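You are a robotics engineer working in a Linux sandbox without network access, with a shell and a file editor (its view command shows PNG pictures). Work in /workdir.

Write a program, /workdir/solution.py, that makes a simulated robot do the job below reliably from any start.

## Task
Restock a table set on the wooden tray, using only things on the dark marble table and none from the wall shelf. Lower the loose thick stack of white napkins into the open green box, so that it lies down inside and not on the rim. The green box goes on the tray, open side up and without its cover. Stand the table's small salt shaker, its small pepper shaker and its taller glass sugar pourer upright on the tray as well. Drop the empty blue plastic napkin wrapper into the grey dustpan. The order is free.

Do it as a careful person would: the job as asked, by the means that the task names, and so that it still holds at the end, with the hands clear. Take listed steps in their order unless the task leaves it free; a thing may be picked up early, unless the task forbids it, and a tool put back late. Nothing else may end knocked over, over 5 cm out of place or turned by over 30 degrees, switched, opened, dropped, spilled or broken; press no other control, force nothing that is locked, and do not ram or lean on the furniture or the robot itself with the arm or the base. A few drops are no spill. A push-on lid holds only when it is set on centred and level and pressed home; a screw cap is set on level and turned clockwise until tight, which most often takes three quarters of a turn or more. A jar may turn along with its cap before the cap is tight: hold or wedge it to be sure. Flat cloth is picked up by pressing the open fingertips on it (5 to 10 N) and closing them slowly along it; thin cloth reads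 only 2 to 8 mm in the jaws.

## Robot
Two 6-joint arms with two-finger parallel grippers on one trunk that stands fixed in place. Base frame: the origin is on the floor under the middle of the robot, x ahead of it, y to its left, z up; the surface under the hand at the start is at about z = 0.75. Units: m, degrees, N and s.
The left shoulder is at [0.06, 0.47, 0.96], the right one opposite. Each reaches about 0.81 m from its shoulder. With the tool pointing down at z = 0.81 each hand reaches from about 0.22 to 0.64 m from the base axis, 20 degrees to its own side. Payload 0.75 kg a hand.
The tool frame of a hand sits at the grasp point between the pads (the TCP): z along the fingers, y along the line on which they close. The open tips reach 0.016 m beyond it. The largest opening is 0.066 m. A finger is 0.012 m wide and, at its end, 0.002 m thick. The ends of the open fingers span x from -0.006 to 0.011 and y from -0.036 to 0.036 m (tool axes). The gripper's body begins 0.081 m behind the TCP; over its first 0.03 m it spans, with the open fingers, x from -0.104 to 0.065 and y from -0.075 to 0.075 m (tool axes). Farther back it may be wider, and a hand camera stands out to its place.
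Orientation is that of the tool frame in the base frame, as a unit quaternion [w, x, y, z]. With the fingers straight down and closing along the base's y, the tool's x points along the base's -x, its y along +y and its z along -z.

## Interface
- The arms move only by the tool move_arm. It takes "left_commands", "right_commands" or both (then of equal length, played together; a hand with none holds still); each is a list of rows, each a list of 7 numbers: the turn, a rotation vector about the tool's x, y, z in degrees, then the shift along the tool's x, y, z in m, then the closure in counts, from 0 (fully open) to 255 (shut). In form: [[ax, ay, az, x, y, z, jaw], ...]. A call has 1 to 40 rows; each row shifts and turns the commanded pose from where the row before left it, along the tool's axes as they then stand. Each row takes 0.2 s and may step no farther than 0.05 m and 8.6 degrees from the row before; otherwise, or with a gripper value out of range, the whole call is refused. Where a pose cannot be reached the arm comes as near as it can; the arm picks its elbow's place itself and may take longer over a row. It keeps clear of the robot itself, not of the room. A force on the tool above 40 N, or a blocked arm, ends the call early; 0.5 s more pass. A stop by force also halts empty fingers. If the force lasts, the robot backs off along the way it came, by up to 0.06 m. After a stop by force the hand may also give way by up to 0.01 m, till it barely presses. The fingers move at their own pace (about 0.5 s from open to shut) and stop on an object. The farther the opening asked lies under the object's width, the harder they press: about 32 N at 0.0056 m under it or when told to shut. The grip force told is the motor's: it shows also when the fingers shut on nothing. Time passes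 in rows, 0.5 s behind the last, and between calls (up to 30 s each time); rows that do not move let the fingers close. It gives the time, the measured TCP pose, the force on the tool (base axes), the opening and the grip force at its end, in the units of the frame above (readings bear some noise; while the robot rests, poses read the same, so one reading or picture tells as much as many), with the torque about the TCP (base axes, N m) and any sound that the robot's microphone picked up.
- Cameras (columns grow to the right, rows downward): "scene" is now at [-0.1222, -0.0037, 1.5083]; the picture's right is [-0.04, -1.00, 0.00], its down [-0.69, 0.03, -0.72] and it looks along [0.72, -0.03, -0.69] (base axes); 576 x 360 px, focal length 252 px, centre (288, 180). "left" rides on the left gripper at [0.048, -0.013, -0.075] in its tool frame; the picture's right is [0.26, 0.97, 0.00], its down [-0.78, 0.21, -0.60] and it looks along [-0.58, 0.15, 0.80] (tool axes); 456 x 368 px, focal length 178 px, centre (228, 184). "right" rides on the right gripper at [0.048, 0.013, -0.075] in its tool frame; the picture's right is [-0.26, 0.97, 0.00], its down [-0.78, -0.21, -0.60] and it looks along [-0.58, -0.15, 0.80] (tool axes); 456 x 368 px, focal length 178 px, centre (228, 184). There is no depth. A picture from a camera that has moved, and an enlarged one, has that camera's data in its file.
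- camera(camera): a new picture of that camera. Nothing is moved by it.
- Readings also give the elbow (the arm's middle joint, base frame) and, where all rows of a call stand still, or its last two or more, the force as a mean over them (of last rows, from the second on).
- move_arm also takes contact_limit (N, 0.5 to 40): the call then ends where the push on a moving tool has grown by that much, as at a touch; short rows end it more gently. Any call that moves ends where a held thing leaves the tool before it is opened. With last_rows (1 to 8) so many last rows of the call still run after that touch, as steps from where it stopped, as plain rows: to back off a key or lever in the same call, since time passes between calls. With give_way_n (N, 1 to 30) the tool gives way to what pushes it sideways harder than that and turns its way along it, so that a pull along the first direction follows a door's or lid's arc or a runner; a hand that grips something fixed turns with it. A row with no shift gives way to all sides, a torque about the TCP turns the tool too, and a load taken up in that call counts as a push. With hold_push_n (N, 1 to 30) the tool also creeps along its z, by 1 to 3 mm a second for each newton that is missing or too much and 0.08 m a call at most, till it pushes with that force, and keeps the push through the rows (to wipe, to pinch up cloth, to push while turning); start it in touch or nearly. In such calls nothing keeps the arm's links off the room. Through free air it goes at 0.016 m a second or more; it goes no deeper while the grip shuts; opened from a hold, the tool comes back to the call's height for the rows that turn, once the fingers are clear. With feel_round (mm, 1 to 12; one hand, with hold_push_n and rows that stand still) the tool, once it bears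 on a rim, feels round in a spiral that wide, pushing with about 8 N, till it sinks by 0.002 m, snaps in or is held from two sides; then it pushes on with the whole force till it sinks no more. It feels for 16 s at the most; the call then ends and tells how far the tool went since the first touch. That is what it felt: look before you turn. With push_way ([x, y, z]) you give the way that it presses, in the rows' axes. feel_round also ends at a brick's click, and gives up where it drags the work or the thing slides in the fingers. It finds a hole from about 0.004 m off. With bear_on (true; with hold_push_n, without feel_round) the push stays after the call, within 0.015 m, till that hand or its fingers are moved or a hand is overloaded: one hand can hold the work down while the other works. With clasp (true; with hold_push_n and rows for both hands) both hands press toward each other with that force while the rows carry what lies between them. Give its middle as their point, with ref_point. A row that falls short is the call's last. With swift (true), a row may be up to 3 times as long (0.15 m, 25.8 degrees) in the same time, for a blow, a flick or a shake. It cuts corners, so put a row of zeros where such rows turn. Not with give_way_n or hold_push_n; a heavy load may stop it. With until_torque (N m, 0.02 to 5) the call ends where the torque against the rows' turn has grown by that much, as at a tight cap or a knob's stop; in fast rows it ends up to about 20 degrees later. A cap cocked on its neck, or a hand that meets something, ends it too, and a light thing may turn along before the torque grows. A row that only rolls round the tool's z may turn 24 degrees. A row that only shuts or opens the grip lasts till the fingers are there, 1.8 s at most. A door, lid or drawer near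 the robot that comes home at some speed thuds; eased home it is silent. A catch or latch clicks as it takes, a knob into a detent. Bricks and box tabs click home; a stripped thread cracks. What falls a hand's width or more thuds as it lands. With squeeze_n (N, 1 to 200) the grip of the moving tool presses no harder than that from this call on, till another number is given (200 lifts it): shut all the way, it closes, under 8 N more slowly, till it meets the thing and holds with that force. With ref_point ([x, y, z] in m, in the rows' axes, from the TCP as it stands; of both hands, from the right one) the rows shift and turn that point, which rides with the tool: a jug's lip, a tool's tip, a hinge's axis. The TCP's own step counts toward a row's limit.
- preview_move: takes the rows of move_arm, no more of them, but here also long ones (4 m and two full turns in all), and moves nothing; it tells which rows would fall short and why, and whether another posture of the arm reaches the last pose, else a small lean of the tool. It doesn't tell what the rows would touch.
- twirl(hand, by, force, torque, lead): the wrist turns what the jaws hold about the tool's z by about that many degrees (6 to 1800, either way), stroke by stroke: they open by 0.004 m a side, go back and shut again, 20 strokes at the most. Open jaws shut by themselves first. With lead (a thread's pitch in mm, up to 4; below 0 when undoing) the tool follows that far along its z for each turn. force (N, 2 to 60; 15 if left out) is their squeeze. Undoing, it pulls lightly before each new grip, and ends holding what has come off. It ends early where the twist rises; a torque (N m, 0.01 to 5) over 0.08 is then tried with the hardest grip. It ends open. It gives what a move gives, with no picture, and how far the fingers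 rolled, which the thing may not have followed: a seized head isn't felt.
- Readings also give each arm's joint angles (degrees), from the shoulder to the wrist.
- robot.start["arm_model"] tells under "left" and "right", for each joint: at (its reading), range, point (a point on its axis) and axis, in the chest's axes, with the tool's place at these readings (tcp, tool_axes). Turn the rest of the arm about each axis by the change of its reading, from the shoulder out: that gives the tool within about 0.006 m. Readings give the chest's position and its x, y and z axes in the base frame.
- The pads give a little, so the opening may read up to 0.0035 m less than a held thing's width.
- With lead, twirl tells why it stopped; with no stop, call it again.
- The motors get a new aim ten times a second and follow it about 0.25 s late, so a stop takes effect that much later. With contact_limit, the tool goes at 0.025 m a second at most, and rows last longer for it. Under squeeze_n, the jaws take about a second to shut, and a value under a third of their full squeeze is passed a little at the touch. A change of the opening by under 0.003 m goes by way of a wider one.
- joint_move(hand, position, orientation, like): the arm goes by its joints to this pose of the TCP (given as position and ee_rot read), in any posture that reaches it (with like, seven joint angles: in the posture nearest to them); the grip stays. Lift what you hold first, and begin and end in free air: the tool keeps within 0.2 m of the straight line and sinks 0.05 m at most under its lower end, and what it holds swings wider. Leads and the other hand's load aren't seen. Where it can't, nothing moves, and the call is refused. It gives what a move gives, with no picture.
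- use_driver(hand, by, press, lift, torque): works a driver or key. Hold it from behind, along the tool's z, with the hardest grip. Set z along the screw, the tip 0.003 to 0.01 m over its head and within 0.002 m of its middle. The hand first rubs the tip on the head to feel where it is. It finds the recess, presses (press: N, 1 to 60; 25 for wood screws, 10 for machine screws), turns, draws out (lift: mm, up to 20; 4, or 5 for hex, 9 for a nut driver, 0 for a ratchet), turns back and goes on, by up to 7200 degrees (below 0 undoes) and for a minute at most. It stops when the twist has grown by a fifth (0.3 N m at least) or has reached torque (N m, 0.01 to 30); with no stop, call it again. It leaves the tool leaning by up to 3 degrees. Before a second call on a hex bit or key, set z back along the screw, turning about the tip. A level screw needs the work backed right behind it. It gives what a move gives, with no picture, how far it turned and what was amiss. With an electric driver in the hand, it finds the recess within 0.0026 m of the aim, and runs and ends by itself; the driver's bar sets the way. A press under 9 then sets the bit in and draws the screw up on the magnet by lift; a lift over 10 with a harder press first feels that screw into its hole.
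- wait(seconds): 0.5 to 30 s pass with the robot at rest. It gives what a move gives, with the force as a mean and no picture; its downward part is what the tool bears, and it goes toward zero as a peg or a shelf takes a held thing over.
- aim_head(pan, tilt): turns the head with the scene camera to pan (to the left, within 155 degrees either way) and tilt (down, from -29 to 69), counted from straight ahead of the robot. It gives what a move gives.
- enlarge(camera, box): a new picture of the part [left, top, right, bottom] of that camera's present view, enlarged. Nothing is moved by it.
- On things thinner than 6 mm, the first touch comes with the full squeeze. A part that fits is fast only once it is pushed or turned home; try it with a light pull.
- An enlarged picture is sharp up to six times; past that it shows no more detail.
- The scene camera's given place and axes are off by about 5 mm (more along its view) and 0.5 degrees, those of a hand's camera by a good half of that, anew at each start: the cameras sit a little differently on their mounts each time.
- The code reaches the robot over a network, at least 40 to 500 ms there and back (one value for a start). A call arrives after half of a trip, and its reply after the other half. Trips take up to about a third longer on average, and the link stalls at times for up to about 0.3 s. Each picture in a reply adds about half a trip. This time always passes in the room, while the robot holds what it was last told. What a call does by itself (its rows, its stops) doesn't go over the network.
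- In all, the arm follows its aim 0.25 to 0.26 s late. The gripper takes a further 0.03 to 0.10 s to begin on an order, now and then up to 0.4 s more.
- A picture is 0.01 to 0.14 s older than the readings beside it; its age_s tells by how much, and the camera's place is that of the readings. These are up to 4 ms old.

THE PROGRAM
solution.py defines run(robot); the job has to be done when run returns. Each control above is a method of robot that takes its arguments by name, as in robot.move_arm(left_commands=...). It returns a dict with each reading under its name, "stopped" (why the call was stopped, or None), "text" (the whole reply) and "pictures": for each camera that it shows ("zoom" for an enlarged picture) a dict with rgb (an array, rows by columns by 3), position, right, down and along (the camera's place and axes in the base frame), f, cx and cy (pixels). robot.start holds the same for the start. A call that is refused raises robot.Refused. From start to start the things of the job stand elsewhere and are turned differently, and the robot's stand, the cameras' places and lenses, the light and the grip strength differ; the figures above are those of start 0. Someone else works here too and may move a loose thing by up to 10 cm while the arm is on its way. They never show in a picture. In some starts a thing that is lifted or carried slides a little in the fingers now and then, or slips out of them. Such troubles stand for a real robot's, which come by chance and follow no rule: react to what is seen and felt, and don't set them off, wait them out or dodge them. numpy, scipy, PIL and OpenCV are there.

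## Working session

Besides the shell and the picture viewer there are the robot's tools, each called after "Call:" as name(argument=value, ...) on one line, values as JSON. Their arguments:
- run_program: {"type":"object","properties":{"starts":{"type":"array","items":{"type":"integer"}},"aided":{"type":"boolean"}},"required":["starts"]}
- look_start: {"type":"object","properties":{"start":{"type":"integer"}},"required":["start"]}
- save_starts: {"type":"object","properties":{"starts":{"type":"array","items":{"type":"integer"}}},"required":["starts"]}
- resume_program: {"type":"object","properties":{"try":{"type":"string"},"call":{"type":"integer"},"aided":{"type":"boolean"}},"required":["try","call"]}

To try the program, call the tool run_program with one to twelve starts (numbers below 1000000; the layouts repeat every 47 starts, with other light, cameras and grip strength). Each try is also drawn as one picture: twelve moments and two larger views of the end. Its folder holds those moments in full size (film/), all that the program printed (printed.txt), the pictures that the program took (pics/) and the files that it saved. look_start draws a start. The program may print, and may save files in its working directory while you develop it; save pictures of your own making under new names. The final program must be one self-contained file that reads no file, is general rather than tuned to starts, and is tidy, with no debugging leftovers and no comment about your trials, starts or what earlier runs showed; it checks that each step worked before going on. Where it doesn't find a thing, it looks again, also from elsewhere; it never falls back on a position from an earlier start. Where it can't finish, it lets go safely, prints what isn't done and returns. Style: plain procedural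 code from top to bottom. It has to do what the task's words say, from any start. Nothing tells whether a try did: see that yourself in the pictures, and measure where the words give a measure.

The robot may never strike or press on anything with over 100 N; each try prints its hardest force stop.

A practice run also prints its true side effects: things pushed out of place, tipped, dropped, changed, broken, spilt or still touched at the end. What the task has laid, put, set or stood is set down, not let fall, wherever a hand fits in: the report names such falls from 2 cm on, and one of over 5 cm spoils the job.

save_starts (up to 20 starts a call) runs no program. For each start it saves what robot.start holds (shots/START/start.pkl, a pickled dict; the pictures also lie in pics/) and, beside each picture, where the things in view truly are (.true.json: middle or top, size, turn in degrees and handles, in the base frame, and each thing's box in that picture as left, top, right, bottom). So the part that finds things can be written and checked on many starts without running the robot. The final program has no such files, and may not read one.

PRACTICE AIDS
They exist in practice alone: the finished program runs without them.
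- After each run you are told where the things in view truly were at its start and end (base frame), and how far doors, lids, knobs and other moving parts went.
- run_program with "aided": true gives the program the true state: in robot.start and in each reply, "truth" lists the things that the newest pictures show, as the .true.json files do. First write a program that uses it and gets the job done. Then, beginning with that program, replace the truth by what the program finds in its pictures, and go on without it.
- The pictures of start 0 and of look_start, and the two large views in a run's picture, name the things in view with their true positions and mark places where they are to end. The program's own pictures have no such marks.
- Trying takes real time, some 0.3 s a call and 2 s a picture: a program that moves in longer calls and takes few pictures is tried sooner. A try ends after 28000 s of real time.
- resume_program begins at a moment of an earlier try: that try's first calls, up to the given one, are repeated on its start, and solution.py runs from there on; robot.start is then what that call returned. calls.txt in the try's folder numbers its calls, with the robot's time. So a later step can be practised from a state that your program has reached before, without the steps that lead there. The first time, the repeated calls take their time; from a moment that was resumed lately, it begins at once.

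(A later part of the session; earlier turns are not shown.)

```bash
cd /workdir; ls; ls dev; wc -l dev/core.py dev/see.py dev/plan.py dev/act.py dev/devlib.py; cat dev/mk.sh; cat dev/core.py
```

```text
__pycache__
dev
pics
runs
shots
solution.py
start0
act.py
act_old.py
core.py
devlib.py
ends.py
exp1.py
exp10.py
exp11.py
exp12.py
exp13.py
exp2.py
exp3.py
exp4.py
exp5.py
exp6.py
exp7.py
exp8.py
exp9.py
exp_drop.py
g.png
grid.py
jar_new.py
kin.py
lib.py
lines.pkl
m1.png
mk.sh
mont.py
o.png
off.py
plan.py
reg.py
see.py
see_020.py
show.sh
sum.py
t1.py
t2.py
t_air.py
t_col.py
t_deck.py
t_fit.py
t_jar2.py
t_jar3.py
t_jar4.py
t_jarset.py
t_lag.py
t_lag2.py
t_mask.py
t_misc.py
t_mount.py
t_plan.py
t_prof.py
t_reg.py
t_see.py
t_top.py
t_tray.py
tab.py
tab2.py
vload.py
  488 dev/core.py
  256 dev/see.py
  291 dev/plan.py
  475 dev/act.py
   59 dev/devlib.py
 1569 total
#!/bin/bash
cd /workdir; cat dev/core.py dev/see.py dev/plan.py dev/act.py dev/devlib.py "$@" > solution.py; python3 -m py_compile solution.py && echo ok
from itertools import combinations

import cv2
import numpy as np
from scipy.ndimage import map_coordinates
from scipy.optimize import least_squares, minimize
from scipy.spatial.transform import Rotation

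# ---------------------------------------------------------------- robot data
TABLE = 0.75
SIDE = {"left": 1, "right": -1}
MIRROR = np.diag([1.0, -1.0, 1.0])
UP = np.array([0.0, 0.0, 1.0])
SHOULDER = np.array([0.06, -0.47, 0.96])
UPPER_ARM, FOREARM, HAND, ELBOW_BEND = 0.3059, 0.30, 0.1997, np.radians(11.31)
TOOL_AHEAD = np.array([[0.0, 0, 1], [0, 1, 0], [-1, 0, 0]])
TOOL_DOWN = np.diag([-1.0, 1.0, -1.0])
FRICTION_LAG = np.radians([0.18, 0.78, 0.5, 0.15, 0.3, 0.18])
FULL_OPENING = 0.066
DECK_SHADOW = 0.224
CAMERA_AT = np.array([0.0481, -0.0128, -0.0745])
CAMERA_AXES = Rotation.from_matrix([[0.2562, 0.9666, 0.0], [-0.7756, 0.2054, -0.5968],
                                    [-0.5768, 0.1531, 0.8024]]).as_matrix()
FINGER_EDGES = np.array([[[0.0161, 0.0504, -0.02], [0.0101, 0.0372, 0.01]],
                         [[-0.0020, 0.0328, 0.0066], [-0.0153, 0.0366, -0.03]]])
# Spread of: joint zeros, sag per N m, the map's place, axes and scale, the tool's place and axes.
ERROR_SPREAD = np.r_[np.radians([2, 2, 2, 3, 2, 2.5, 0.15, 0.3, 0.6, 0.6]), 0.008, 0.008, 0.003,
                     np.radians([0.4, 0.4, 0.7]), [0.007] * 3, [0.0012] * 3, np.radians([0.4] * 3)]
LOCAL_SPREAD = np.r_[[0.001] * 3, np.radians([0.15] * 3)]
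MAP_STEP, MAP_CORNER, MAP_SHAPE = 0.0015, np.array([0.08, -0.80]), (600, 1040)

state = {}
arms = {}
things = {}


# ------------------------------------------------------------------ geometry
def rot_x(a):
    return np.array([[1, 0, 0], [0, np.cos(a), -np.sin(a)], [0, np.sin(a), np.cos(a)]])


def rot_y(a):
    return np.array([[np.cos(a), 0, np.sin(a)], [0, 1, 0], [-np.sin(a), 0, np.cos(a)]])


def rot_z(a):
    return np.array([[np.cos(a), -np.sin(a), 0], [np.sin(a), np.cos(a), 0], [0, 0, 1]])


def from_vector(v):
    return Rotation.from_rotvec(v).as_matrix()


def to_vector(R):
    return Rotation.from_matrix(R).as_rotvec()


def heading(yaw):
    return np.array([np.cos(yaw), np.sin(yaw), 0.0])


def wrap(angle, period=2 * np.pi):
    return (angle + period / 2) % period - period / 2


def pointing(yaw, lean=0.0):
    """Tool axes with the fingers down, leaning toward the heading `yaw` and closing across it."""
    return rot_z(yaw) @ rot_y(-lean) @ TOOL_DOWN


def forward(hand, q):
    """Tool pose, joint axes and joint places for six joint angles."""
    waist = rot_z(q[0])
    fore = waist @ rot_y(q[1] + q[2] - np.pi / 2)
    rolled = fore @ rot_x(q[3])
    R = rolled @ rot_y(q[4]) @ rot_x(q[5]) @ TOOL_AHEAD
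    elbow = SHOULDER + waist @ rot_y(q[1] + ELBOW_BEND) @ UP * UPPER_ARM
    wrist = elbow + fore[:, 0] * FOREARM
    p = wrist + R[:, 2] * HAND
    axes = np.array([UP, waist[:, 1], waist[:, 1], fore[:, 0], rolled[:, 1], R[:, 2]])
    places = np.array([SHOULDER, SHOULDER, elbow, wrist, wrist, wrist])
    if hand == "left":
        return MIRROR @ p, MIRROR @ R @ MIRROR, -axes @ MIRROR, places @ MIRROR
    return p, R, axes, places


def inverse(hand, p, R):
    """Joint angles, elbow up, that come nearest to a tool pose."""
    if hand == "left":
        p, R = MIRROR @ p, MIRROR @ R @ MIRROR
    w = p - HAND * R[:, 2] - SHOULDER
    d = np.linalg.norm(w)
    a = np.arccos(np.clip((UPPER_ARM**2 + d * d - FOREARM**2) / (2 * UPPER_ARM * d), -1, 1))
    b = np.arccos(np.clip((UPPER_ARM**2 + FOREARM**2 - d * d) / (2 * UPPER_ARM * FOREARM), -1, 1))
    q = [np.arctan2(w[1], w[0]), np.arctan2(np.hypot(w[0], w[1]), w[2]) - a - ELBOW_BEND, np.pi - b + ELBOW_BEND]
    M = (rot_z(q[0]) @ rot_y(q[1] + q[2] - np.pi / 2)).T @ R @ TOOL_AHEAD.T
    return np.array(q + [np.arctan2(M[1, 0], -M[2, 0]), np.arccos(np.clip(M[0, 0], -1, 1)),
                         np.arctan2(M[0, 1], M[0, 2])])


# ------------------------------------------------- where the hands truly are
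def error_basis(hand, q):
    """How each entry of ERROR_SPREAD shifts and turns the tool in this posture."""
    p, R, axes, places = forward(hand, q)
    J = np.vstack([np.cross(axes, p - places).T, axes.T])
    middles = np.array([places[1] + places[2], places[2] + places[4], places[4] + p]) / 2
    weights = np.array([8.0, 7.0, 9.0])
    torque = [np.cross(UP, middles[k:] - places[j]) @ axes[j] @ weights[k:]
              for j, k in ((1, 0), (2, 1), (3, 2), (4, 2))]
    zero = np.zeros((3, 3))
    lever = p - [0.4, 0, TABLE]
    on_map = np.block([[np.eye(3), np.cross(np.eye(3), lever * UP).T + np.outer(np.cross(UP, lever), UP), np.diag(lever)],
                       [zero, np.eye(3), zero]])
    return np.hstack([J, J[:, 1:5] * torque, on_map, np.block([[R, zero], [zero, R]])]) * ERROR_SPREAD


def error_kernel(q, basis, sightings):
    return np.hstack([basis @ other.T + np.diag(LOCAL_SPREAD**2) * np.exp(-np.sum((q - at) ** 2 * [8, 8, 8, 2, 2, 1]))
                      for at, other, _, _ in sightings])


def learn_error(hand, q, error, spread):
    """Add a measured gap between the read and the true tool pose to the arm's error model."""
    arm = arms[hand]
    seen = arm["sightings"] = arm["sightings"][-39:] + [(q, error_basis(hand, q), error, spread)]
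    K = np.vstack([error_kernel(at, basis, seen) for at, basis, _, _ in seen])
    K += np.diag(np.concatenate([s[3] for s in seen]) ** 2)
    arm["weights"] = np.linalg.solve(K, np.concatenate([s[2] for s in seen]))


def pose_error(hand, q):
    arm = arms[hand]
    if not arm["sightings"]:
        return np.zeros(6)
    return error_kernel(q, error_basis(hand, q), arm["sightings"]) @ arm["weights"]


def pose_at(hand, q):
    p, R = forward(hand, q)[:2]
    error = pose_error(hand, q)
    return p + error[:3], from_vector(error[3:]) @ R


def tool_pose(hand):
    return pose_at(hand, arms[hand]["q"])


def joints_for(hand, p, R):
    q = inverse(hand, p, R)
    for _ in range(3):
        error = pose_error(hand, q)
        q = inverse(hand, p - error[:3], from_vector(-error[3:]) @ R)
    return q


# -------------------------------------------------------------------- moving
def note(reply):
    """Keep the readings of a reply."""
    devnote(reply)  # DEV
    for hand, arm in arms.items():
        w, x, y, z = reply[hand + "_ee_rot"]
        arm["q"] = inverse(hand, np.array(reply[hand + "_position"]), Rotation.from_quat([x, y, z, w]).as_matrix())
        arm["force"] = np.array(reply.get(hand + "_mean force", reply[hand + "_contact_force"]))
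        arm["opening"] = reply[hand + "_opening"]
        arm["grip"] = reply[hand + "_grasp_force"]
    return reply["stopped"]


def jaw_counts(opening):
    return int(np.clip(round(255 * (1 - opening / FULL_OPENING)), 0, 255))


def rows_between(a, b, jaw):
    """Rows that take the commanded pose from a to b within the limits of a row."""
    turn = to_vector(a[1].T @ b[1])
    n = int(max(np.linalg.norm(b[0] - a[0]) / 0.049, np.degrees(np.linalg.norm(turn)) / 8.5)) + 1
    return [np.degrees(turn / n).tolist() + ((a[1] @ from_vector(turn * i / n)).T @ (b[0] - a[0]) / n).tolist() + [jaw]
            for i in range(n)]


def follow(hand, poses, opening=None, **options):
    """Go through a list of true tool poses, leading each joint by its friction. Returns why it stopped, if it did."""
    arm = arms[hand]
    path = [joints_for(hand, p, R) for p, R in poses]
    goal = arm["jaw"] if opening is None else jaw_counts(opening)
    jaws = np.interp(np.arange(len(path)), [-1, min(len(path) - 1, 7)], [arm["jaw"], goal]).round().astype(int).tolist()
    for first in range(0, len(path), 18):
        last, lag, rows = arm["q"], arm["lag"], []
        commanded = forward(hand, last + lag)
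        for q, jaw in zip(path[first:first + 18], jaws[first:]):
            lag = np.clip(lag + 4 * (q - last), -FRICTION_LAG, FRICTION_LAG)
            aim = forward(hand, q + lag)
            rows += rows_between(commanded, aim, jaw)
            commanded, last, arm["jaw"] = aim, q, jaw
        before = arm["q"]
        stopped = note(state["robot"].move_arm(**{hand + "_commands": rows[:40]}, **options))
        if stopped:
            arm["lag"] = np.zeros(6)
            devmove(hand, *poses[-1], stopped)  # DEV
            return stopped
        slack = np.where(np.abs(arm["q"] - before) > FRICTION_LAG, 0, last - arm["q"])
        arm["lag"] = np.clip(lag + slack, -FRICTION_LAG, FRICTION_LAG)
    devmove(hand, *poses[-1], None)  # DEV
    return None


def bearing(hand, p):
    """The heading from a shoulder to a point."""
    return np.arctan2(p[1] + SIDE[hand] * SHOULDER[1], p[0] - SHOULDER[0])


def twist(hand, p, R):
    """How far the hand is rolled from facing away from its shoulder."""
    M = rot_z(-bearing(hand, p)) @ R @ TOOL_DOWN
    return np.arctan2(M[1, 0] - M[0, 1], M[0, 0] + M[1, 1])


def line(hand, start, end, step, bow=0.0):
    """Tool poses from one to another, straight or bowed to the left; the wrist rolls the way that it can."""
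    first, last = (rot_z(-bearing(hand, p)) @ R for p, R in (start, end))
    turn = to_vector(last @ first.T)
    if abs(twist(hand, *start) - twist(hand, *end)) > np.pi:
        turn *= 1 - 2 * np.pi / np.linalg.norm(turn)
    angle = max(np.linalg.norm(turn), np.linalg.norm(to_vector(end[1] @ start[1].T)))
    way = end[0] - start[0]
    n = int(max(np.linalg.norm(way) * np.hypot(1, 3 * bow) / step, angle / min(4 * step, 0.11))) + 1
    shares = np.arange(1, n + 1) / n
    places = start[0] + np.outer(shares, way) + np.outer(np.sin(np.pi * shares), bow * np.cross(UP, way))
    return [(p, rot_z(bearing(hand, p)) @ from_vector(turn * s) @ first) for s, p in zip(shares, places)]


def move(hand, p, R=None, step=0.03, within=None, opening=None, **options):
    """Go straight to a true tool pose, and correct until the tool is `within` that distance of it."""
    p = np.asarray(p, float)
    R = tool_pose(hand)[1] if R is None else R
    for _ in range(5):
        stopped = follow(hand, line(hand, tool_pose(hand), (p, R), step), opening, **options)
        at, axes = tool_pose(hand)
        if stopped or within is None:
            break
        if np.linalg.norm(at - p) < within and np.linalg.norm(to_vector(axes @ R.T)) < 10 * within:
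            break
    return stopped


def shift(hand, by, **options):
    return move(hand, tool_pose(hand)[0] + by, **options)


def set_jaws(hand, opening, rows=2, **options):
    """Change the opening, evenly over some rows, with the arm standing still."""
    arm = arms[hand]
    counts = np.linspace(arm["jaw"], jaw_counts(opening), rows + 1)[1:]
    arm["jaw"] = jaw_counts(opening)
    commands = [[0, 0, 0, 0, 0, 0, int(c)] for c in [*counts, arm["jaw"], arm["jaw"]]]
    stopped = note(state["robot"].move_arm(**{hand + "_commands": commands}, **options))
    devmove(hand, None, None, stopped)  # DEV
    return stopped


# ------------------------------------------------------------------- cameras
def camera_axes(view):
    return np.array([view["right"], view["down"], view["along"]], float)


def placed(view, position, axes):
    return dict(view, position=position, right=axes[0], down=axes[1], along=axes[2])


def nudged(view, by):
    return placed(view, view["position"] + by[:3], camera_axes(view) @ from_vector(by[3:]).T)


def project(view, points):
    d = (np.asarray(points, float) - view["position"]) @ camera_axes(view).T
    return np.array([view["cx"], view["cy"]]) + view["f"] * d[..., :2] / np.maximum(d[..., 2:], 1e-3)


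def cast(view, pixels, z):
    """Where the rays through some pixels meet the level z."""
    flat = (np.asarray(pixels, float) - [view["cx"], view["cy"]]) / view["f"]
    rays = np.concatenate([flat, np.ones_like(flat[..., :1])], -1) @ camera_axes(view)
    return view["position"] + rays * ((z - view["position"][2]) / rays[..., 2])[..., None]


def sample(image, pixels):
    return map_coordinates(image, [pixels[..., 1] - 0.5, pixels[..., 0] - 0.5], order=1, mode="nearest")


def picture(camera):
    return devnote(state["robot"].camera(camera=camera))["pictures"][camera]


def enlarged(box):
    """A sharp picture of a part of the head camera's view."""
    return devnote(state["robot"].enlarge(camera="scene", box=[int(b) for b in box]))["pictures"]["zoom"]


def from_head(view):
    """A head-camera picture with the camera's height put right and the robot's own deck marked as hidden."""
    view = dict(view, position=np.array(view["position"]) - UP * state.get("head error", 0))
    height, width = view["rgb"].shape[:2]
    row = project(view, [DECK_SHADOW, 0, TABLE])[1]
    return dict(view, hidden=np.broadcast_to(np.arange(height)[:, None] > row, (height, width)))


def table_view():
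    """A sharp head-camera picture of the work area, put together from six enlarged ones."""
    wide = picture("scene")
    state["wide"] = wide
    height, width = wide["rgb"].shape[:2]
    corners = project(wide, [[x, y, TABLE] for x in (0.17, 0.88) for y in (-0.6, 0.68)])
    left, bottom = max(corners[:, 0].min(), 0), min(corners[:, 1].max(), height)
    w = int(np.ceil((min(corners[:, 0].max(), width) - left) / 24)) * 8
    h = w * 5 // 8
    left = min(int(left), width - 3 * w)
    tiles = [enlarged([left + i * w, int(bottom) - (j + 1) * h, left + (i + 1) * w, int(bottom) - j * h])
             for j in range(2) for i in range(3)]
    k = tiles[0]["f"] / wide["f"]
    view = dict(tiles[0], cx=wide["cx"] * k, cy=wide["cy"] * k)
    size = (int(width * k), int(height * k))
    view["rgb"] = cv2.warpAffine(wide["rgb"], np.array([[k, 0, (k - 1) / 2], [0, k, (k - 1) / 2]]), size)
    for tile in tiles:
        offset = np.array([[1, 0, view["cx"] - tile["cx"]], [0, 1, view["cy"] - tile["cy"]]], float)
        cv2.warpAffine(tile["rgb"], offset, size, dst=view["rgb"], borderMode=cv2.BORDER_TRANSPARENT)
    return view


def close_view(point, radius=0.13):
    """An enlarged head-camera picture around a point."""
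    wide = state["wide"]
    height, width = wide["rgb"].shape[:2]
    h = max(30, int(radius * wide["f"] / np.linalg.norm(point - wide["position"]) / 5) * 5)
    w = h * 8 // 5
    u, v = np.clip(project(wide, point), [w, h], [width - w, height - h]).astype(int)
    return from_head(enlarged([u - w, v - h, u + w, v + h]))


def map_points(cells, z=TABLE):
    xy = MAP_CORNER + MAP_STEP * np.asarray(cells, float)
    return np.concatenate([xy, np.full_like(xy[..., :1], z)], -1)


def top_down(view, image, z=TABLE):
    """A picture redrawn on the table's map, as if all in it lay at the level z."""
    pixels = project(view, map_points(np.moveaxis(np.indices(MAP_SHAPE), 0, -1), z))
    pixels = np.clip(pixels - 0.5, -9, 9999).astype(np.float32)
    return cv2.remap(image, pixels[..., 0], pixels[..., 1], cv2.INTER_LINEAR)


def marble_pattern(view, hidden=None, reach=2.0):
    """The fine pattern of the bare table top on the map, where it could be seen, and its usual colour."""
    rgb = view["rgb"].astype(np.float32)
    flat = top_down(view, rgb if hidden is None else rgb * ~hidden[..., None])
    smooth = cv2.GaussianBlur(flat, (0, 0), 2)
    grey = smooth.mean(2)
    depth = (map_points(np.moveaxis(np.indices(MAP_SHAPE), 0, -1)) - view["position"]) @ view["along"]
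    bare = (grey > 8) & (depth < reach)
    sure = bare & state.get("bare", np.ptp(smooth, axis=2) < 0.3 * grey)
    usual = np.median(smooth[sure], axis=0) if sure.any() else np.full(3, 80.0)
    ratio = smooth / usual
    bare &= (ratio.min(2) > 0.5) & (ratio.max(2) < 1.8) & (np.ptp(ratio, axis=2) < 0.2 * ratio.mean(2))
    bare = cv2.erode(bare.astype(np.float32), np.ones((7, 7)))

    def blur(values, sigma):
        return cv2.GaussianBlur(values * bare, (0, 0), sigma) / (cv2.GaussianBlur(bare, (0, 0), sigma) + 1e-4)

    level = np.log(flat.mean(2) + 5)
    fine = (blur(level, 1.1) - blur(level, 5)) * bare
    return np.clip(fine / (np.sqrt(blur(fine**2, 10)) + 0.006), -2.5, 2.5), bare, usual


def match_marble(view, hidden, search):
    """Correct a hand camera's pose so that the marble it sees matches the head camera's map."""
    for radius, half in ((search, 22), (6, 16), (3, 16)):
        pattern, bare, _ = marble_pattern(view, hidden, 0.45)
        cover = cv2.blur(bare, (2 * half, 2 * half))
        m = half + radius
        seen, mapped = [], []
        for i, j in np.argwhere(cover[m:-m:12, m:-m:12] > 0.6) * 12 + m:
            score = cv2.matchTemplate(state["marble"][i - m:i + m, j - m:j + m],
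                                      pattern[i - half:i + half, j - half:j + half], cv2.TM_CCORR)
            a, b = np.unravel_index(score.argmax(), score.shape)
            if score[a, b] > 0.6 * half**2 * cover[i, j] and 0 < min(a, b) and max(a, b) < 2 * radius:
                peak = [(s[2] - s[0]) / (2 * (2 * s[1] - s[0] - s[2]) + 1e-9)
                        for s in (score[a - 1:a + 2, b], score[a, b - 1:b + 2])]
                seen.append([i - 0.5, j - 0.5])
                mapped.append(np.add(seen[-1], peak) + [a - radius, b - radius])
        if len(seen) < 25:
            return None
        seen, mapped = np.array(seen), np.array(mapped)
        agree = cv2.findHomography(seen, mapped, cv2.RANSAC, 2.0 if radius == search else 1.0, maxIters=5000)[1]
        if agree is None or agree.sum() < 20:
            return None
        agree = agree.ravel() > 0
        pixels, points = project(view, map_points(seen[agree])), map_points(mapped[agree])
        fit = least_squares(lambda x: np.r_[(cast(nudged(view, x), pixels, TABLE) - points)[:, :2].ravel() / 0.001,
                                            x[:3] / 0.02, x[3:] / 0.07], np.zeros(6), loss="soft_l1")
        view = nudged(view, fit.x)
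    if agree.sum() < max(35, 0.45 * len(agree)):
        return None
    return dict(view, spread=2 * np.sqrt(np.diag(np.linalg.inv(fit.jac.T @ fit.jac))))


def nominal_mount(hand):
    """A hand camera's place and axes in the tool frame."""
    if hand == "left":
        return CAMERA_AT, CAMERA_AXES
    return MIRROR @ CAMERA_AT, np.diag([-1.0, 1, 1]) @ CAMERA_AXES @ MIRROR


def find_mount(hand, views):
    """Find how the camera sits on the hand from the outline of the open fingers."""
    camera = placed(views[0], *nominal_mount(hand))
    greys = [view["rgb"].mean(2) for view in views]
    edges = np.concatenate([FINGER_EDGES, FINGER_EDGES @ MIRROR])
    middles = np.repeat([[0.004, 0.04, -0.01], [0.004, -0.04, -0.01]], 2, axis=0)
    points = edges[:, :1] + (edges[:, 1:] - edges[:, :1]) * np.linspace(0, 1, 25)[:, None]
    along = np.diff(project(camera, edges), axis=1)[:, 0]
    out = along[:, ::-1] * [1, -1] / np.linalg.norm(along, axis=1, keepdims=True)
    out *= np.sign(np.sum((project(camera, edges.mean(1)) - project(camera, middles)) * out, 1, keepdims=True))

    def contrast(offsets, width):
        pixels = project(camera, points - offsets[..., None, None, :])
        steps = [1 - (sample(g, pixels - width * out[:, None]) + 5) / (sample(g, pixels + width * out[:, None]) + 5)
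                 for g in greys]
        return np.clip(steps, -0.1, 0.55).mean(axis=(0, -1, -2))

    grid = np.stack(np.meshgrid(*[np.arange(-0.009, 0.0091, 0.001)] * 3), -1).reshape(-1, 3)
    best = grid[contrast(grid, 1.5).argmax()]
    simplex = best + np.r_[np.zeros((1, 3)), 0.0005 * np.eye(3)]
    best = minimize(lambda x: -contrast(x, 0.8), best, method="Nelder-Mead",
                    options={"initial_simplex": simplex, "xatol": 2e-5}).x
    arms[hand]["camera_at"] = camera["position"] + best
    log("mount", hand, best * 1000, contrast(best, 0.8))  # DEV


def finger_mask(hand, view):
    """The part of a hand camera's picture that the fingers may cover."""
    camera = placed(view, arms[hand]["camera_at"], nominal_mount(hand)[1])
    outline = np.array([[x, y, z] for xs, ys, z in (((-0.003, 0.011), (-0.001, 0.003), 0.017),
                                                    ((-0.020, 0.018), (0.002, 0.024), -0.035),
                                                    ((-0.022, 0.029), (0.002, 0.028), -0.052))
                        for x in xs for y in ys]) + [0, arms[hand]["opening"] / 2, 0]
    mask = np.zeros(view["rgb"].shape[:2], np.uint8)
    for finger in (outline, outline @ MIRROR):
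        pixels = np.clip(project(camera, finger), -3000, 3000).astype(np.int32)
        cv2.fillConvexPoly(mask, cv2.convexHull(pixels), 1)
    return cv2.dilate(mask, np.ones((5, 5))) > 0


def locate(hand, view):
    """Give a hand camera's picture its true pose, and learn from it where the hand is."""
    arm = arms[hand]
    at, axes = nominal_mount(hand)
    R = Rotation.from_matrix(camera_axes(view).T @ axes).as_matrix()
    p = view["position"] - R @ at
    q = inverse(hand, p, R)
    hidden = finger_mask(hand, view)

    def on_tool():
        true_p, true_R = pose_at(hand, q)
        return placed(view, true_p + true_R @ arm["camera_at"], axes @ true_R.T)

    found = match_marble(on_tool(), hidden, 14 if len(arm["sightings"]) > 1 else 36)
    if found is not None:
        true_R = camera_axes(found).T @ axes
        error = np.r_[found["position"] - true_R @ arm["camera_at"] - p, to_vector(true_R @ R.T)]
        surprise = error - pose_error(hand, q)
        log("locate", hand, "surprise", (surprise[:3] * 1000).round(1), np.degrees(surprise[3:]).round(1), "sd", (found["spread"][:3] * 1000).round(1))  # DEV
        if len(arm["sightings"]) < 3 or np.linalg.norm(surprise[:3]) < 0.012:
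            learn_error(hand, q, error, np.hypot(found["spread"], LOCAL_SPREAD * 0.4))
    else:  # DEV
        log("locate", hand, "no match")  # DEV
    return dict(on_tool(), hidden=hidden, table=marble_pattern(on_tool(), hidden, 0.6)[2])


def hand_view(hand):
    return locate(hand, picture(hand))


def begin(robot):
    state.clear()
    things.clear()
    state.update({"robot": robot, "set down": set()})
    for hand in SIDE:
        arms[hand] = {"jaw": 0, "lag": np.zeros(6), "sightings": [], "camera_at": nominal_mount(hand)[0], "load": NOTHING}
    note(robot.start)
```

```bash
cd /workdir; cat dev/see.py
```

```text
# ------------------------------------------------------------ finding things
def cuboid(length, width, low, high, ahead=0.0):
    return np.array([[ahead + x * length / 2, y * width / 2, z] for x in (-1, 1) for y in (-1, 1) for z in (low, high)])


def ramp(values, low, high):
    return np.clip((values - low) / (high - low), 0, 1)


# Each thing's corners about the middle of its foot, the turn after which it looks the same, and how much of its
# outline has to be seen.
BLOCKS = {
    "stack": (cuboid(0.103, 0.103, 0, 0.034), np.pi / 2, 0.55),
    "box": (cuboid(0.116, 0.116, 0, 0.06), np.pi / 2, 0.45),
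    "cover": (cuboid(0.11, 0.11, 0, 0.006), np.pi / 2, 0.5),
    "cream box": (np.r_[cuboid(0.119, 0.119, 0, 0.005), cuboid(0.116, 0.116, 0, 0.065)], np.pi / 2, 0.45),
    "tray": (np.r_[cuboid(0.26, 0.36, 0, 0.042), cuboid(0.08, 0.36, 0, 0.062)], np.pi, 0.5),
    "dustpan": (np.r_[cuboid(0.002, 0.245, 0, 0.004, 0.087), cuboid(0.05, 0.237, 0, 0.05, -0.058)], 2 * np.pi, 0.35),
}
# Radius and height of a jar's rings: its crown, the top and foot of its cap's band, the shoulder and foot of its glass,
# and the top and foot of its filling.
SHAKER = np.array([[10, 86], [16.3, 80], [16.3, 67], [17.5, 55], [21, 2], [16.5, 50], [16.5, 6]]) / 1000
POURER = np.array([[14, 133], [27, 124.5], [27, 112.5], [29.5, 95], [33.5, 2], [27.5, 82], [27.5, 6]]) / 1000
JARS = {"pourer": POURER, "salt": SHAKER, "pepper": SHAKER}
FALLEN = np.radians(93)
TINTS = {
    "stack": lambda r, g, b: ramp(np.minimum(r, b), 1.3, 2.1) * ramp(g / r, 1.16, 1.06),
    "box": lambda r, g, b: ramp(g / r, 1.06, 1.2) * ramp(g / b, 0.92, 1.0),
    "cream box": lambda r, g, b: ramp(r, 1.15, 1.5) * ramp(r / b, 0.97, 1.04) * ramp(r / g, 1.3, 1.2),
    "tray": lambda r, g, b: ramp(r / b, 1.2, 1.8),
    "dustpan": lambda r, g, b: ramp(b / r, 1.03, 1.09) * ramp(b / r, 1.4, 1.25) * ramp(g, 0.7, 1.0) * ramp(g, 2.7, 2.3),
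    "wrapper": lambda r, g, b: ramp(b / r, 1.3, 1.7),
    "not wood": lambda r, g, b: ramp(g / r, 0.85, 1.05),
    "yellow": lambda r, g, b: ramp(r / b, 1.3, 1.6) * ramp(r, 1.15, 1.45) * ramp(r / g, 1.0, 1.1),
}


def colours(view):
    """A picture's red, green and blue as multiples of the marble's."""
    if "colours" not in view:
        smooth = cv2.GaussianBlur(view["rgb"].astype(np.float32), (0, 0), 0.8)
        view["colours"] = np.moveaxis((smooth + 4) / (view.get("table", state["table colour"]) + 4), -1, 0).astype(np.float32)
    return view["colours"]


def tint(view, name):
    """How much each pixel has the colour of a thing, from 0 to 1."""
    if name not in view:
        view[name] = TINTS[name](*colours(view))
    return view[name]


def in_sight(view, pixels):
    height, width = view["rgb"].shape[:2]
    inside = np.all((pixels > 1) & (pixels < [width - 1, height - 1]), -1)
    if "hidden" in view:
        u, v = np.moveaxis(np.where(inside[..., None], pixels, 0).astype(int), -1, 0)
        inside &= ~view["hidden"][v, u]
    return inside


def outline(view, corners, p, R, count=90):
    """Points of a convex thing that lie on its outline in a picture, and the outward directions there."""
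    pixels = project(view, p + corners @ R.T)
    ring = cv2.convexHull(pixels.astype(np.float32), returnPoints=False)[:, 0]
    a, b = ring, np.roll(ring, -1)
    ends = np.r_[0, np.cumsum(np.linalg.norm(corners[b] - corners[a], axis=1))]
    s = (np.arange(count) + 0.5) / count * ends[-1]
    k = np.searchsorted(ends, s) - 1
    points = corners[a[k]] + (corners[b[k]] - corners[a[k]]) * ((s - ends[k]) / np.diff(ends)[k])[:, None]
    along = pixels[b[k]] - pixels[a[k]]
    return points, along[:, ::-1] * [1, -1] / np.linalg.norm(along, axis=1, keepdims=True)


def fit_outline(looks, corners, p, R, spread, reach):
    """Move a thing, within about `spread` (shift, turn), till its outline meets the edges in some tinted pictures.

    Colours bleed a little beyond an edge; by how much is fitted as well. Returns the thing's place, its axes and
    the share of its outline that lies on an edge."""
    def posed(x):
        return p + x[:3] * spread[:3], from_vector(x[3:6] * spread[3:]) @ R

    def gaps(x):
        at, axes = posed(x)
        return np.concatenate([np.sum((project(view, at + points @ axes.T) - edge) * way, 1)
                               for view, points, edge, way in matches]) + x[6] * 0.0005

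    x = np.zeros(7)
    for search in (reach, reach * 0.6, reach * 0.3, 0.006, 0.005):
        at, axes = posed(x)
        matches, visible = [], 0
        for view, image in looks:
            points, out = outline(view, corners, at, axes)
            scale = view["f"] / np.linalg.norm(at + points @ axes.T - view["position"], axis=1, keepdims=True)
            pixels = project(view, at + points @ axes.T)
            probes = pixels[:, None] + (np.linspace(-1.3, 1.3, 53) * search * scale)[..., None] * out[:, None]
            sums = np.cumsum(sample(image, probes), 1)
            steps = (2 * sums[:, 6:-6] - sums[:, :-12] - sums[:, 12:]) / 6
            seen = in_sight(view, probes)
            steps *= seen[:, :-12] & seen[:, 6:-6] & seen[:, 12:]
            best = (steps * (1 - 0.3 * np.linspace(-1, 1, 41) ** 2)).argmax(1)
            good = steps[np.arange(len(best)), best] > 0.3
            edge = (probes[np.arange(len(best)), best + 6] + probes[np.arange(len(best)), best + 7]) / 2
            matches.append((view, points[good], edge[good], (out / scale)[good]))
            visible += max(in_sight(view, pixels).sum(), len(best) / 2)
        x = least_squares(lambda x: np.r_[np.arctan(gaps(x) / (search / 3)), x], x, max_nfev=15).x
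    return *posed(x), np.sum(np.abs(gaps(x)) < 0.0025) / visible


def blobs(view, image, z, width):
    """The patches of a tinted picture that are at least so wide on the map, each as its points at the level z."""
    flat = (cv2.blur(top_down(view, image, z), (3, 3)) > 0.5).astype(np.uint8)
    disc = cv2.getStructuringElement(cv2.MORPH_ELLIPSE, (int(width / MAP_STEP) | 1,) * 2)
    count, labels = cv2.connectedComponents(cv2.morphologyEx(flat, cv2.MORPH_OPEN, disc))
    return [map_points(np.argwhere(labels == k), z) for k in range(1, count)]


def yaw_of(R):
    return np.arctan2(R[1, 0], R[0, 0])


def fit_block(view, name, p, yaw, spread=(0.1, 0.1, 0.001, 0, 0, 1), reach=0.03):
    """Fit a thing that stands at the level of p to a picture."""
    corners, period, _ = BLOCKS[name]
    colour = {"cover": "box", "box": "not wood" if p[2] > TABLE + 0.005 else "box"}.get(name, name)
    at, R, score = fit_outline([(view, tint(view, colour))], corners, p, rot_z(yaw), np.array(spread), reach)
    return {"p": cast(view, project(view, at), p[2]), "yaw": wrap(yaw_of(R), period), "score": score, "lift": at[2] - p[2]}


def fit_patch(view, name, patch):
    """The best fit of a thing to a patch of its colour."""
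    corners, period, _ = BLOCKS[name]
    p = np.r_[cast(view, project(view, patch.mean(0)), TABLE + corners[:, 2].max() / 2)[:2], TABLE]
    fits = [fit_block(view, name, floor_under(p) if name == "box" else p, yaw) for yaw in np.arange(0, period - 0.01, np.pi / 6)]
    best = max(fits, key=lambda fit: fit["score"])
    return fit_block(view, name, best["p"], best["yaw"], reach=0.012)


def find_block(view, name):
    """The stack, a box, the tray or the dustpan as it stands, or None. Where it was last seen is tried first."""
    corners, _, needed = BLOCKS[name]
    best, last = None, things.get(name)
    if last:
        fit = fit_block(view, name, last["p"], last["yaw"], (0.003, 0.003, 0.001, 0, 0, 0.05), 0.012)
        if fit["score"] > needed:
            best, needed = fit, fit["score"] + 0.15
    area = np.prod(np.ptp(corners, axis=0)[:2])
    for patch in blobs(view, tint(view, name), TABLE + corners[:, 2].max() / 2, 0.02) if needed < 1 else []:
        if 0.15 < len(patch) * MAP_STEP**2 / area < 2.6 and (not last or np.linalg.norm(patch.mean(0) - last["p"]) < 0.2):
            fit = fit_patch(view, name, patch)
            if fit["score"] > needed and (name != "box" or fit["score"] > fit_patch(view, "cover", patch)["score"]):
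                best, needed = fit, fit["score"]
    return best


def find_wrapper(view):
    """The middle of the wrapper, and the heading from its blue end to its yellow-edged mouth, or None."""
    level = TABLE + 0.014
    patches = blobs(view, tint(view, "wrapper"), level, 0.012)
    if not patches:
        return None
    largest = max(patches, key=len).mean(0)
    blue = np.concatenate([patch for patch in patches if np.linalg.norm(patch.mean(0) - largest) < 0.13])
    if len(blue) * MAP_STEP**2 < 0.004:
        return None
    m = cv2.moments(cv2.convexHull(blue[:, :2].astype(np.float32)))
    middle = np.array([m["m10"] / m["m00"], m["m01"] / m["m00"], TABLE])
    yaw = np.arctan2(2 * m["mu11"], m["mu20"] - m["mu02"]) / 2 + np.pi / 2
    yellow = map_points(np.argwhere(top_down(view, tint(view, "yellow"), level) > 0.5))
    ahead, aside, _ = ((yellow[distances(yellow, ("wrapper", "dustpan")) > 0.04] - middle) @ rot_z(yaw)).T
    if np.sign(ahead[(np.abs(aside) < 0.08) & (np.abs(np.abs(ahead) - 0.085) < 0.045)]).sum() < 0:
        yaw -= np.pi
    return {"p": middle + 0.037 * heading(yaw), "yaw": yaw, "score": 1}


def edge_field(view, blur):
    """Each pixel's edge as a complex number: twice the angle of its normal, and from 0 to 1 how clear it is."""
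    if ("edges", blur) not in view:
        slopes = np.array([cv2.Sobel(c, -1, 1, 0) + 1j * cv2.Sobel(c, -1, 0, 1) for c in np.log(colours(view))]) / 8
        square = (slopes**2).mean(0)
        parts = cv2.GaussianBlur(np.dstack([square.real, square.imag, (np.abs(slopes) ** 2).mean(0)]), (0, 0), blur)
        view["edges", blur] = (parts[..., 0] + 1j * parts[..., 1]) / (parts[..., 2] + 0.0004)
    return view["edges", blur]


def jar_score(view, name, middles, yaw, tilt, blur):
    """How well a jar over each of some places, tipped so far toward `yaw`, explains a picture: about 0.7 if it is there."""
    rings, axis = JARS[name], heading(yaw) * np.sin(tilt) + UP * np.cos(tilt)
    feet = middles + np.sin(tilt) * (UP * rings[4, 0] - heading(yaw) * rings[0, 1] / 2)
    height = ((view["position"] - feet) @ axis)[:, None]
    toward = view["position"] - feet - height * axis
    distance = np.linalg.norm(toward, axis=1, keepdims=True)
    frames = np.stack([toward / distance, np.cross(axis, toward / distance), np.broadcast_to(axis, feet.shape)], 1)

    near = np.radians(np.linspace(-70, 70, 6))
    arcs = [(ring, a) for ring in rings[1:] for a in near] \
        + [(rings[k], np.pi + 1.15 * a) for k, count in ((0, 6), (1, 12)) for a in np.linspace(near[0], near[-1], count)]
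    walls = [(rings[k] + (rings[k + 1] - rings[k]) * (i + 0.5) / count, side)
             for k, count in ((1, 3), (3, 6), (5, 6)) for i in range(count) for side in (1, -1)]
    radius, z = np.array([ring for ring, _ in arcs + walls]).T
    on_wall = np.arange(len(z)) >= len(arcs)
    angle = np.array([a for _, a in arcs + walls]) * np.where(on_wall, np.arccos(np.minimum(radius / distance, 1)), 1)
    x, y = radius * np.cos(angle), radius * np.sin(angle)
    points = feet[:, None] + np.stack([x, y, z + 0 * x], -1) @ frames
    pixels = project(view, points)
    along = np.where(on_wall[:, None], 0.02 * UP, np.stack([-y, x, 0 * x], -1))
    way = (project(view, points + 0.05 * along @ frames) - pixels) @ [1, 1j] + 1e-9
    share = (rings[1, 1] - z) / (height - z)
    behind_cap = (z <= rings[3, 1]) & (height > rings[1, 1]) \
        & (np.hypot(x + share * (distance - x), y - share * y) < rings[1, 0] - 0.001)
    seen = in_sight(view, pixels) & ~behind_cap
    u, v = np.moveaxis(np.where(seen[..., None], pixels, 0).astype(int), -1, 0)
    fit = -(edge_field(view, blur)[v, u] * np.conj(way) / way).real * seen

    filling = project(view, feet[:, None] + np.outer([0.25, 0.5, 0.75], rings[5, 1] * UP) @ frames + rings[5, 0] * frames[:, :1])
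    light = (np.log(sample(colours(view)[1], filling)) * in_sight(view, filling)).mean(1)
    return fit.sum(1) / np.maximum(seen.sum(1), 0.7 * len(z)) - 0.1 * ramp(light if name == "pepper" else -light, 0.1, 0.35)


def find_jar(view, name, tilt):
    """A shaker or the pourer, upright or fallen, or None. Near where it was last seen, if it was."""
    def grid(low, high, step):
        xy = np.mgrid[low[0]:high[0]:step, low[1]:high[1]:step].reshape(2, -1).T
        return floor_under(np.c_[xy, np.zeros(len(xy))])

    last, reach = (things[name]["p"], 0.13) if name in things else (UP * TABLE, 1)
    places = grid(np.maximum(last - reach, [0.16, -0.7, 0]), np.minimum(last + reach, [0.8, 0.4, 0]), 0.006 if tilt else 0.004)
    places = places[in_sight(view, project(view, places + UP * (0.02 if tilt else JARS[name][1, 1])))
                    & (distances(places + UP * 0.03, (name, "wrapper")) > 0.005)]
    if not len(places):
        return None
    yaws, turns = (np.radians(np.arange(0, 360, 10)), np.radians(np.arange(-8, 9, 2))) if tilt else ([0.0], [0.0])
    scores = np.array([jar_score(view, name, places, yaw, tilt, 3 if tilt else 2) for yaw in yaws])
    found = []
    for _ in range(10 if tilt else 4):
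        i, k = np.unravel_index(scores.argmax(), scores.shape)
        scores[np.ix_(np.abs(wrap(np.subtract(yaws, yaws[i]))) < 0.5, np.linalg.norm(places - places[k], axis=1) < 0.015)] = 0
        fine = grid(places[k] - 0.007, places[k] + 0.007, 0.0008)
        for yaw in np.add(turns, yaws[i]):
            close = jar_score(view, name, fine, yaw, tilt, 1) - 0.06 * ramp(np.linalg.norm(fine - last, axis=1), 0.012, 0.02)
            found.append({"p": fine[close.argmax()], "yaw": yaw, "tilt": tilt, "score": close.max()})
    best = max(found, key=lambda f: f["score"])
    log("   jar score", name, round(tilt), round(best["score"], 2))  # DEV
    return best if best["score"] > (0.36 if tilt else 0.46) else None


def overhang(view):
    """How far the napkins seem to reach beyond the box's walls: 0 or less if they lie down, None if it is empty."""
    box = things["box"]
    for patch in blobs(view, tint(view, "stack"), box["p"][2] + 0.037, 0.01):
        out = np.abs((patch - box["p"]) @ rot_z(box["yaw"]))[:, :2].max(1)
        if np.sum(out < 0.05) * MAP_STEP**2 > 0.002:
            return np.percentile(out, 99) - 0.058
    return None
```

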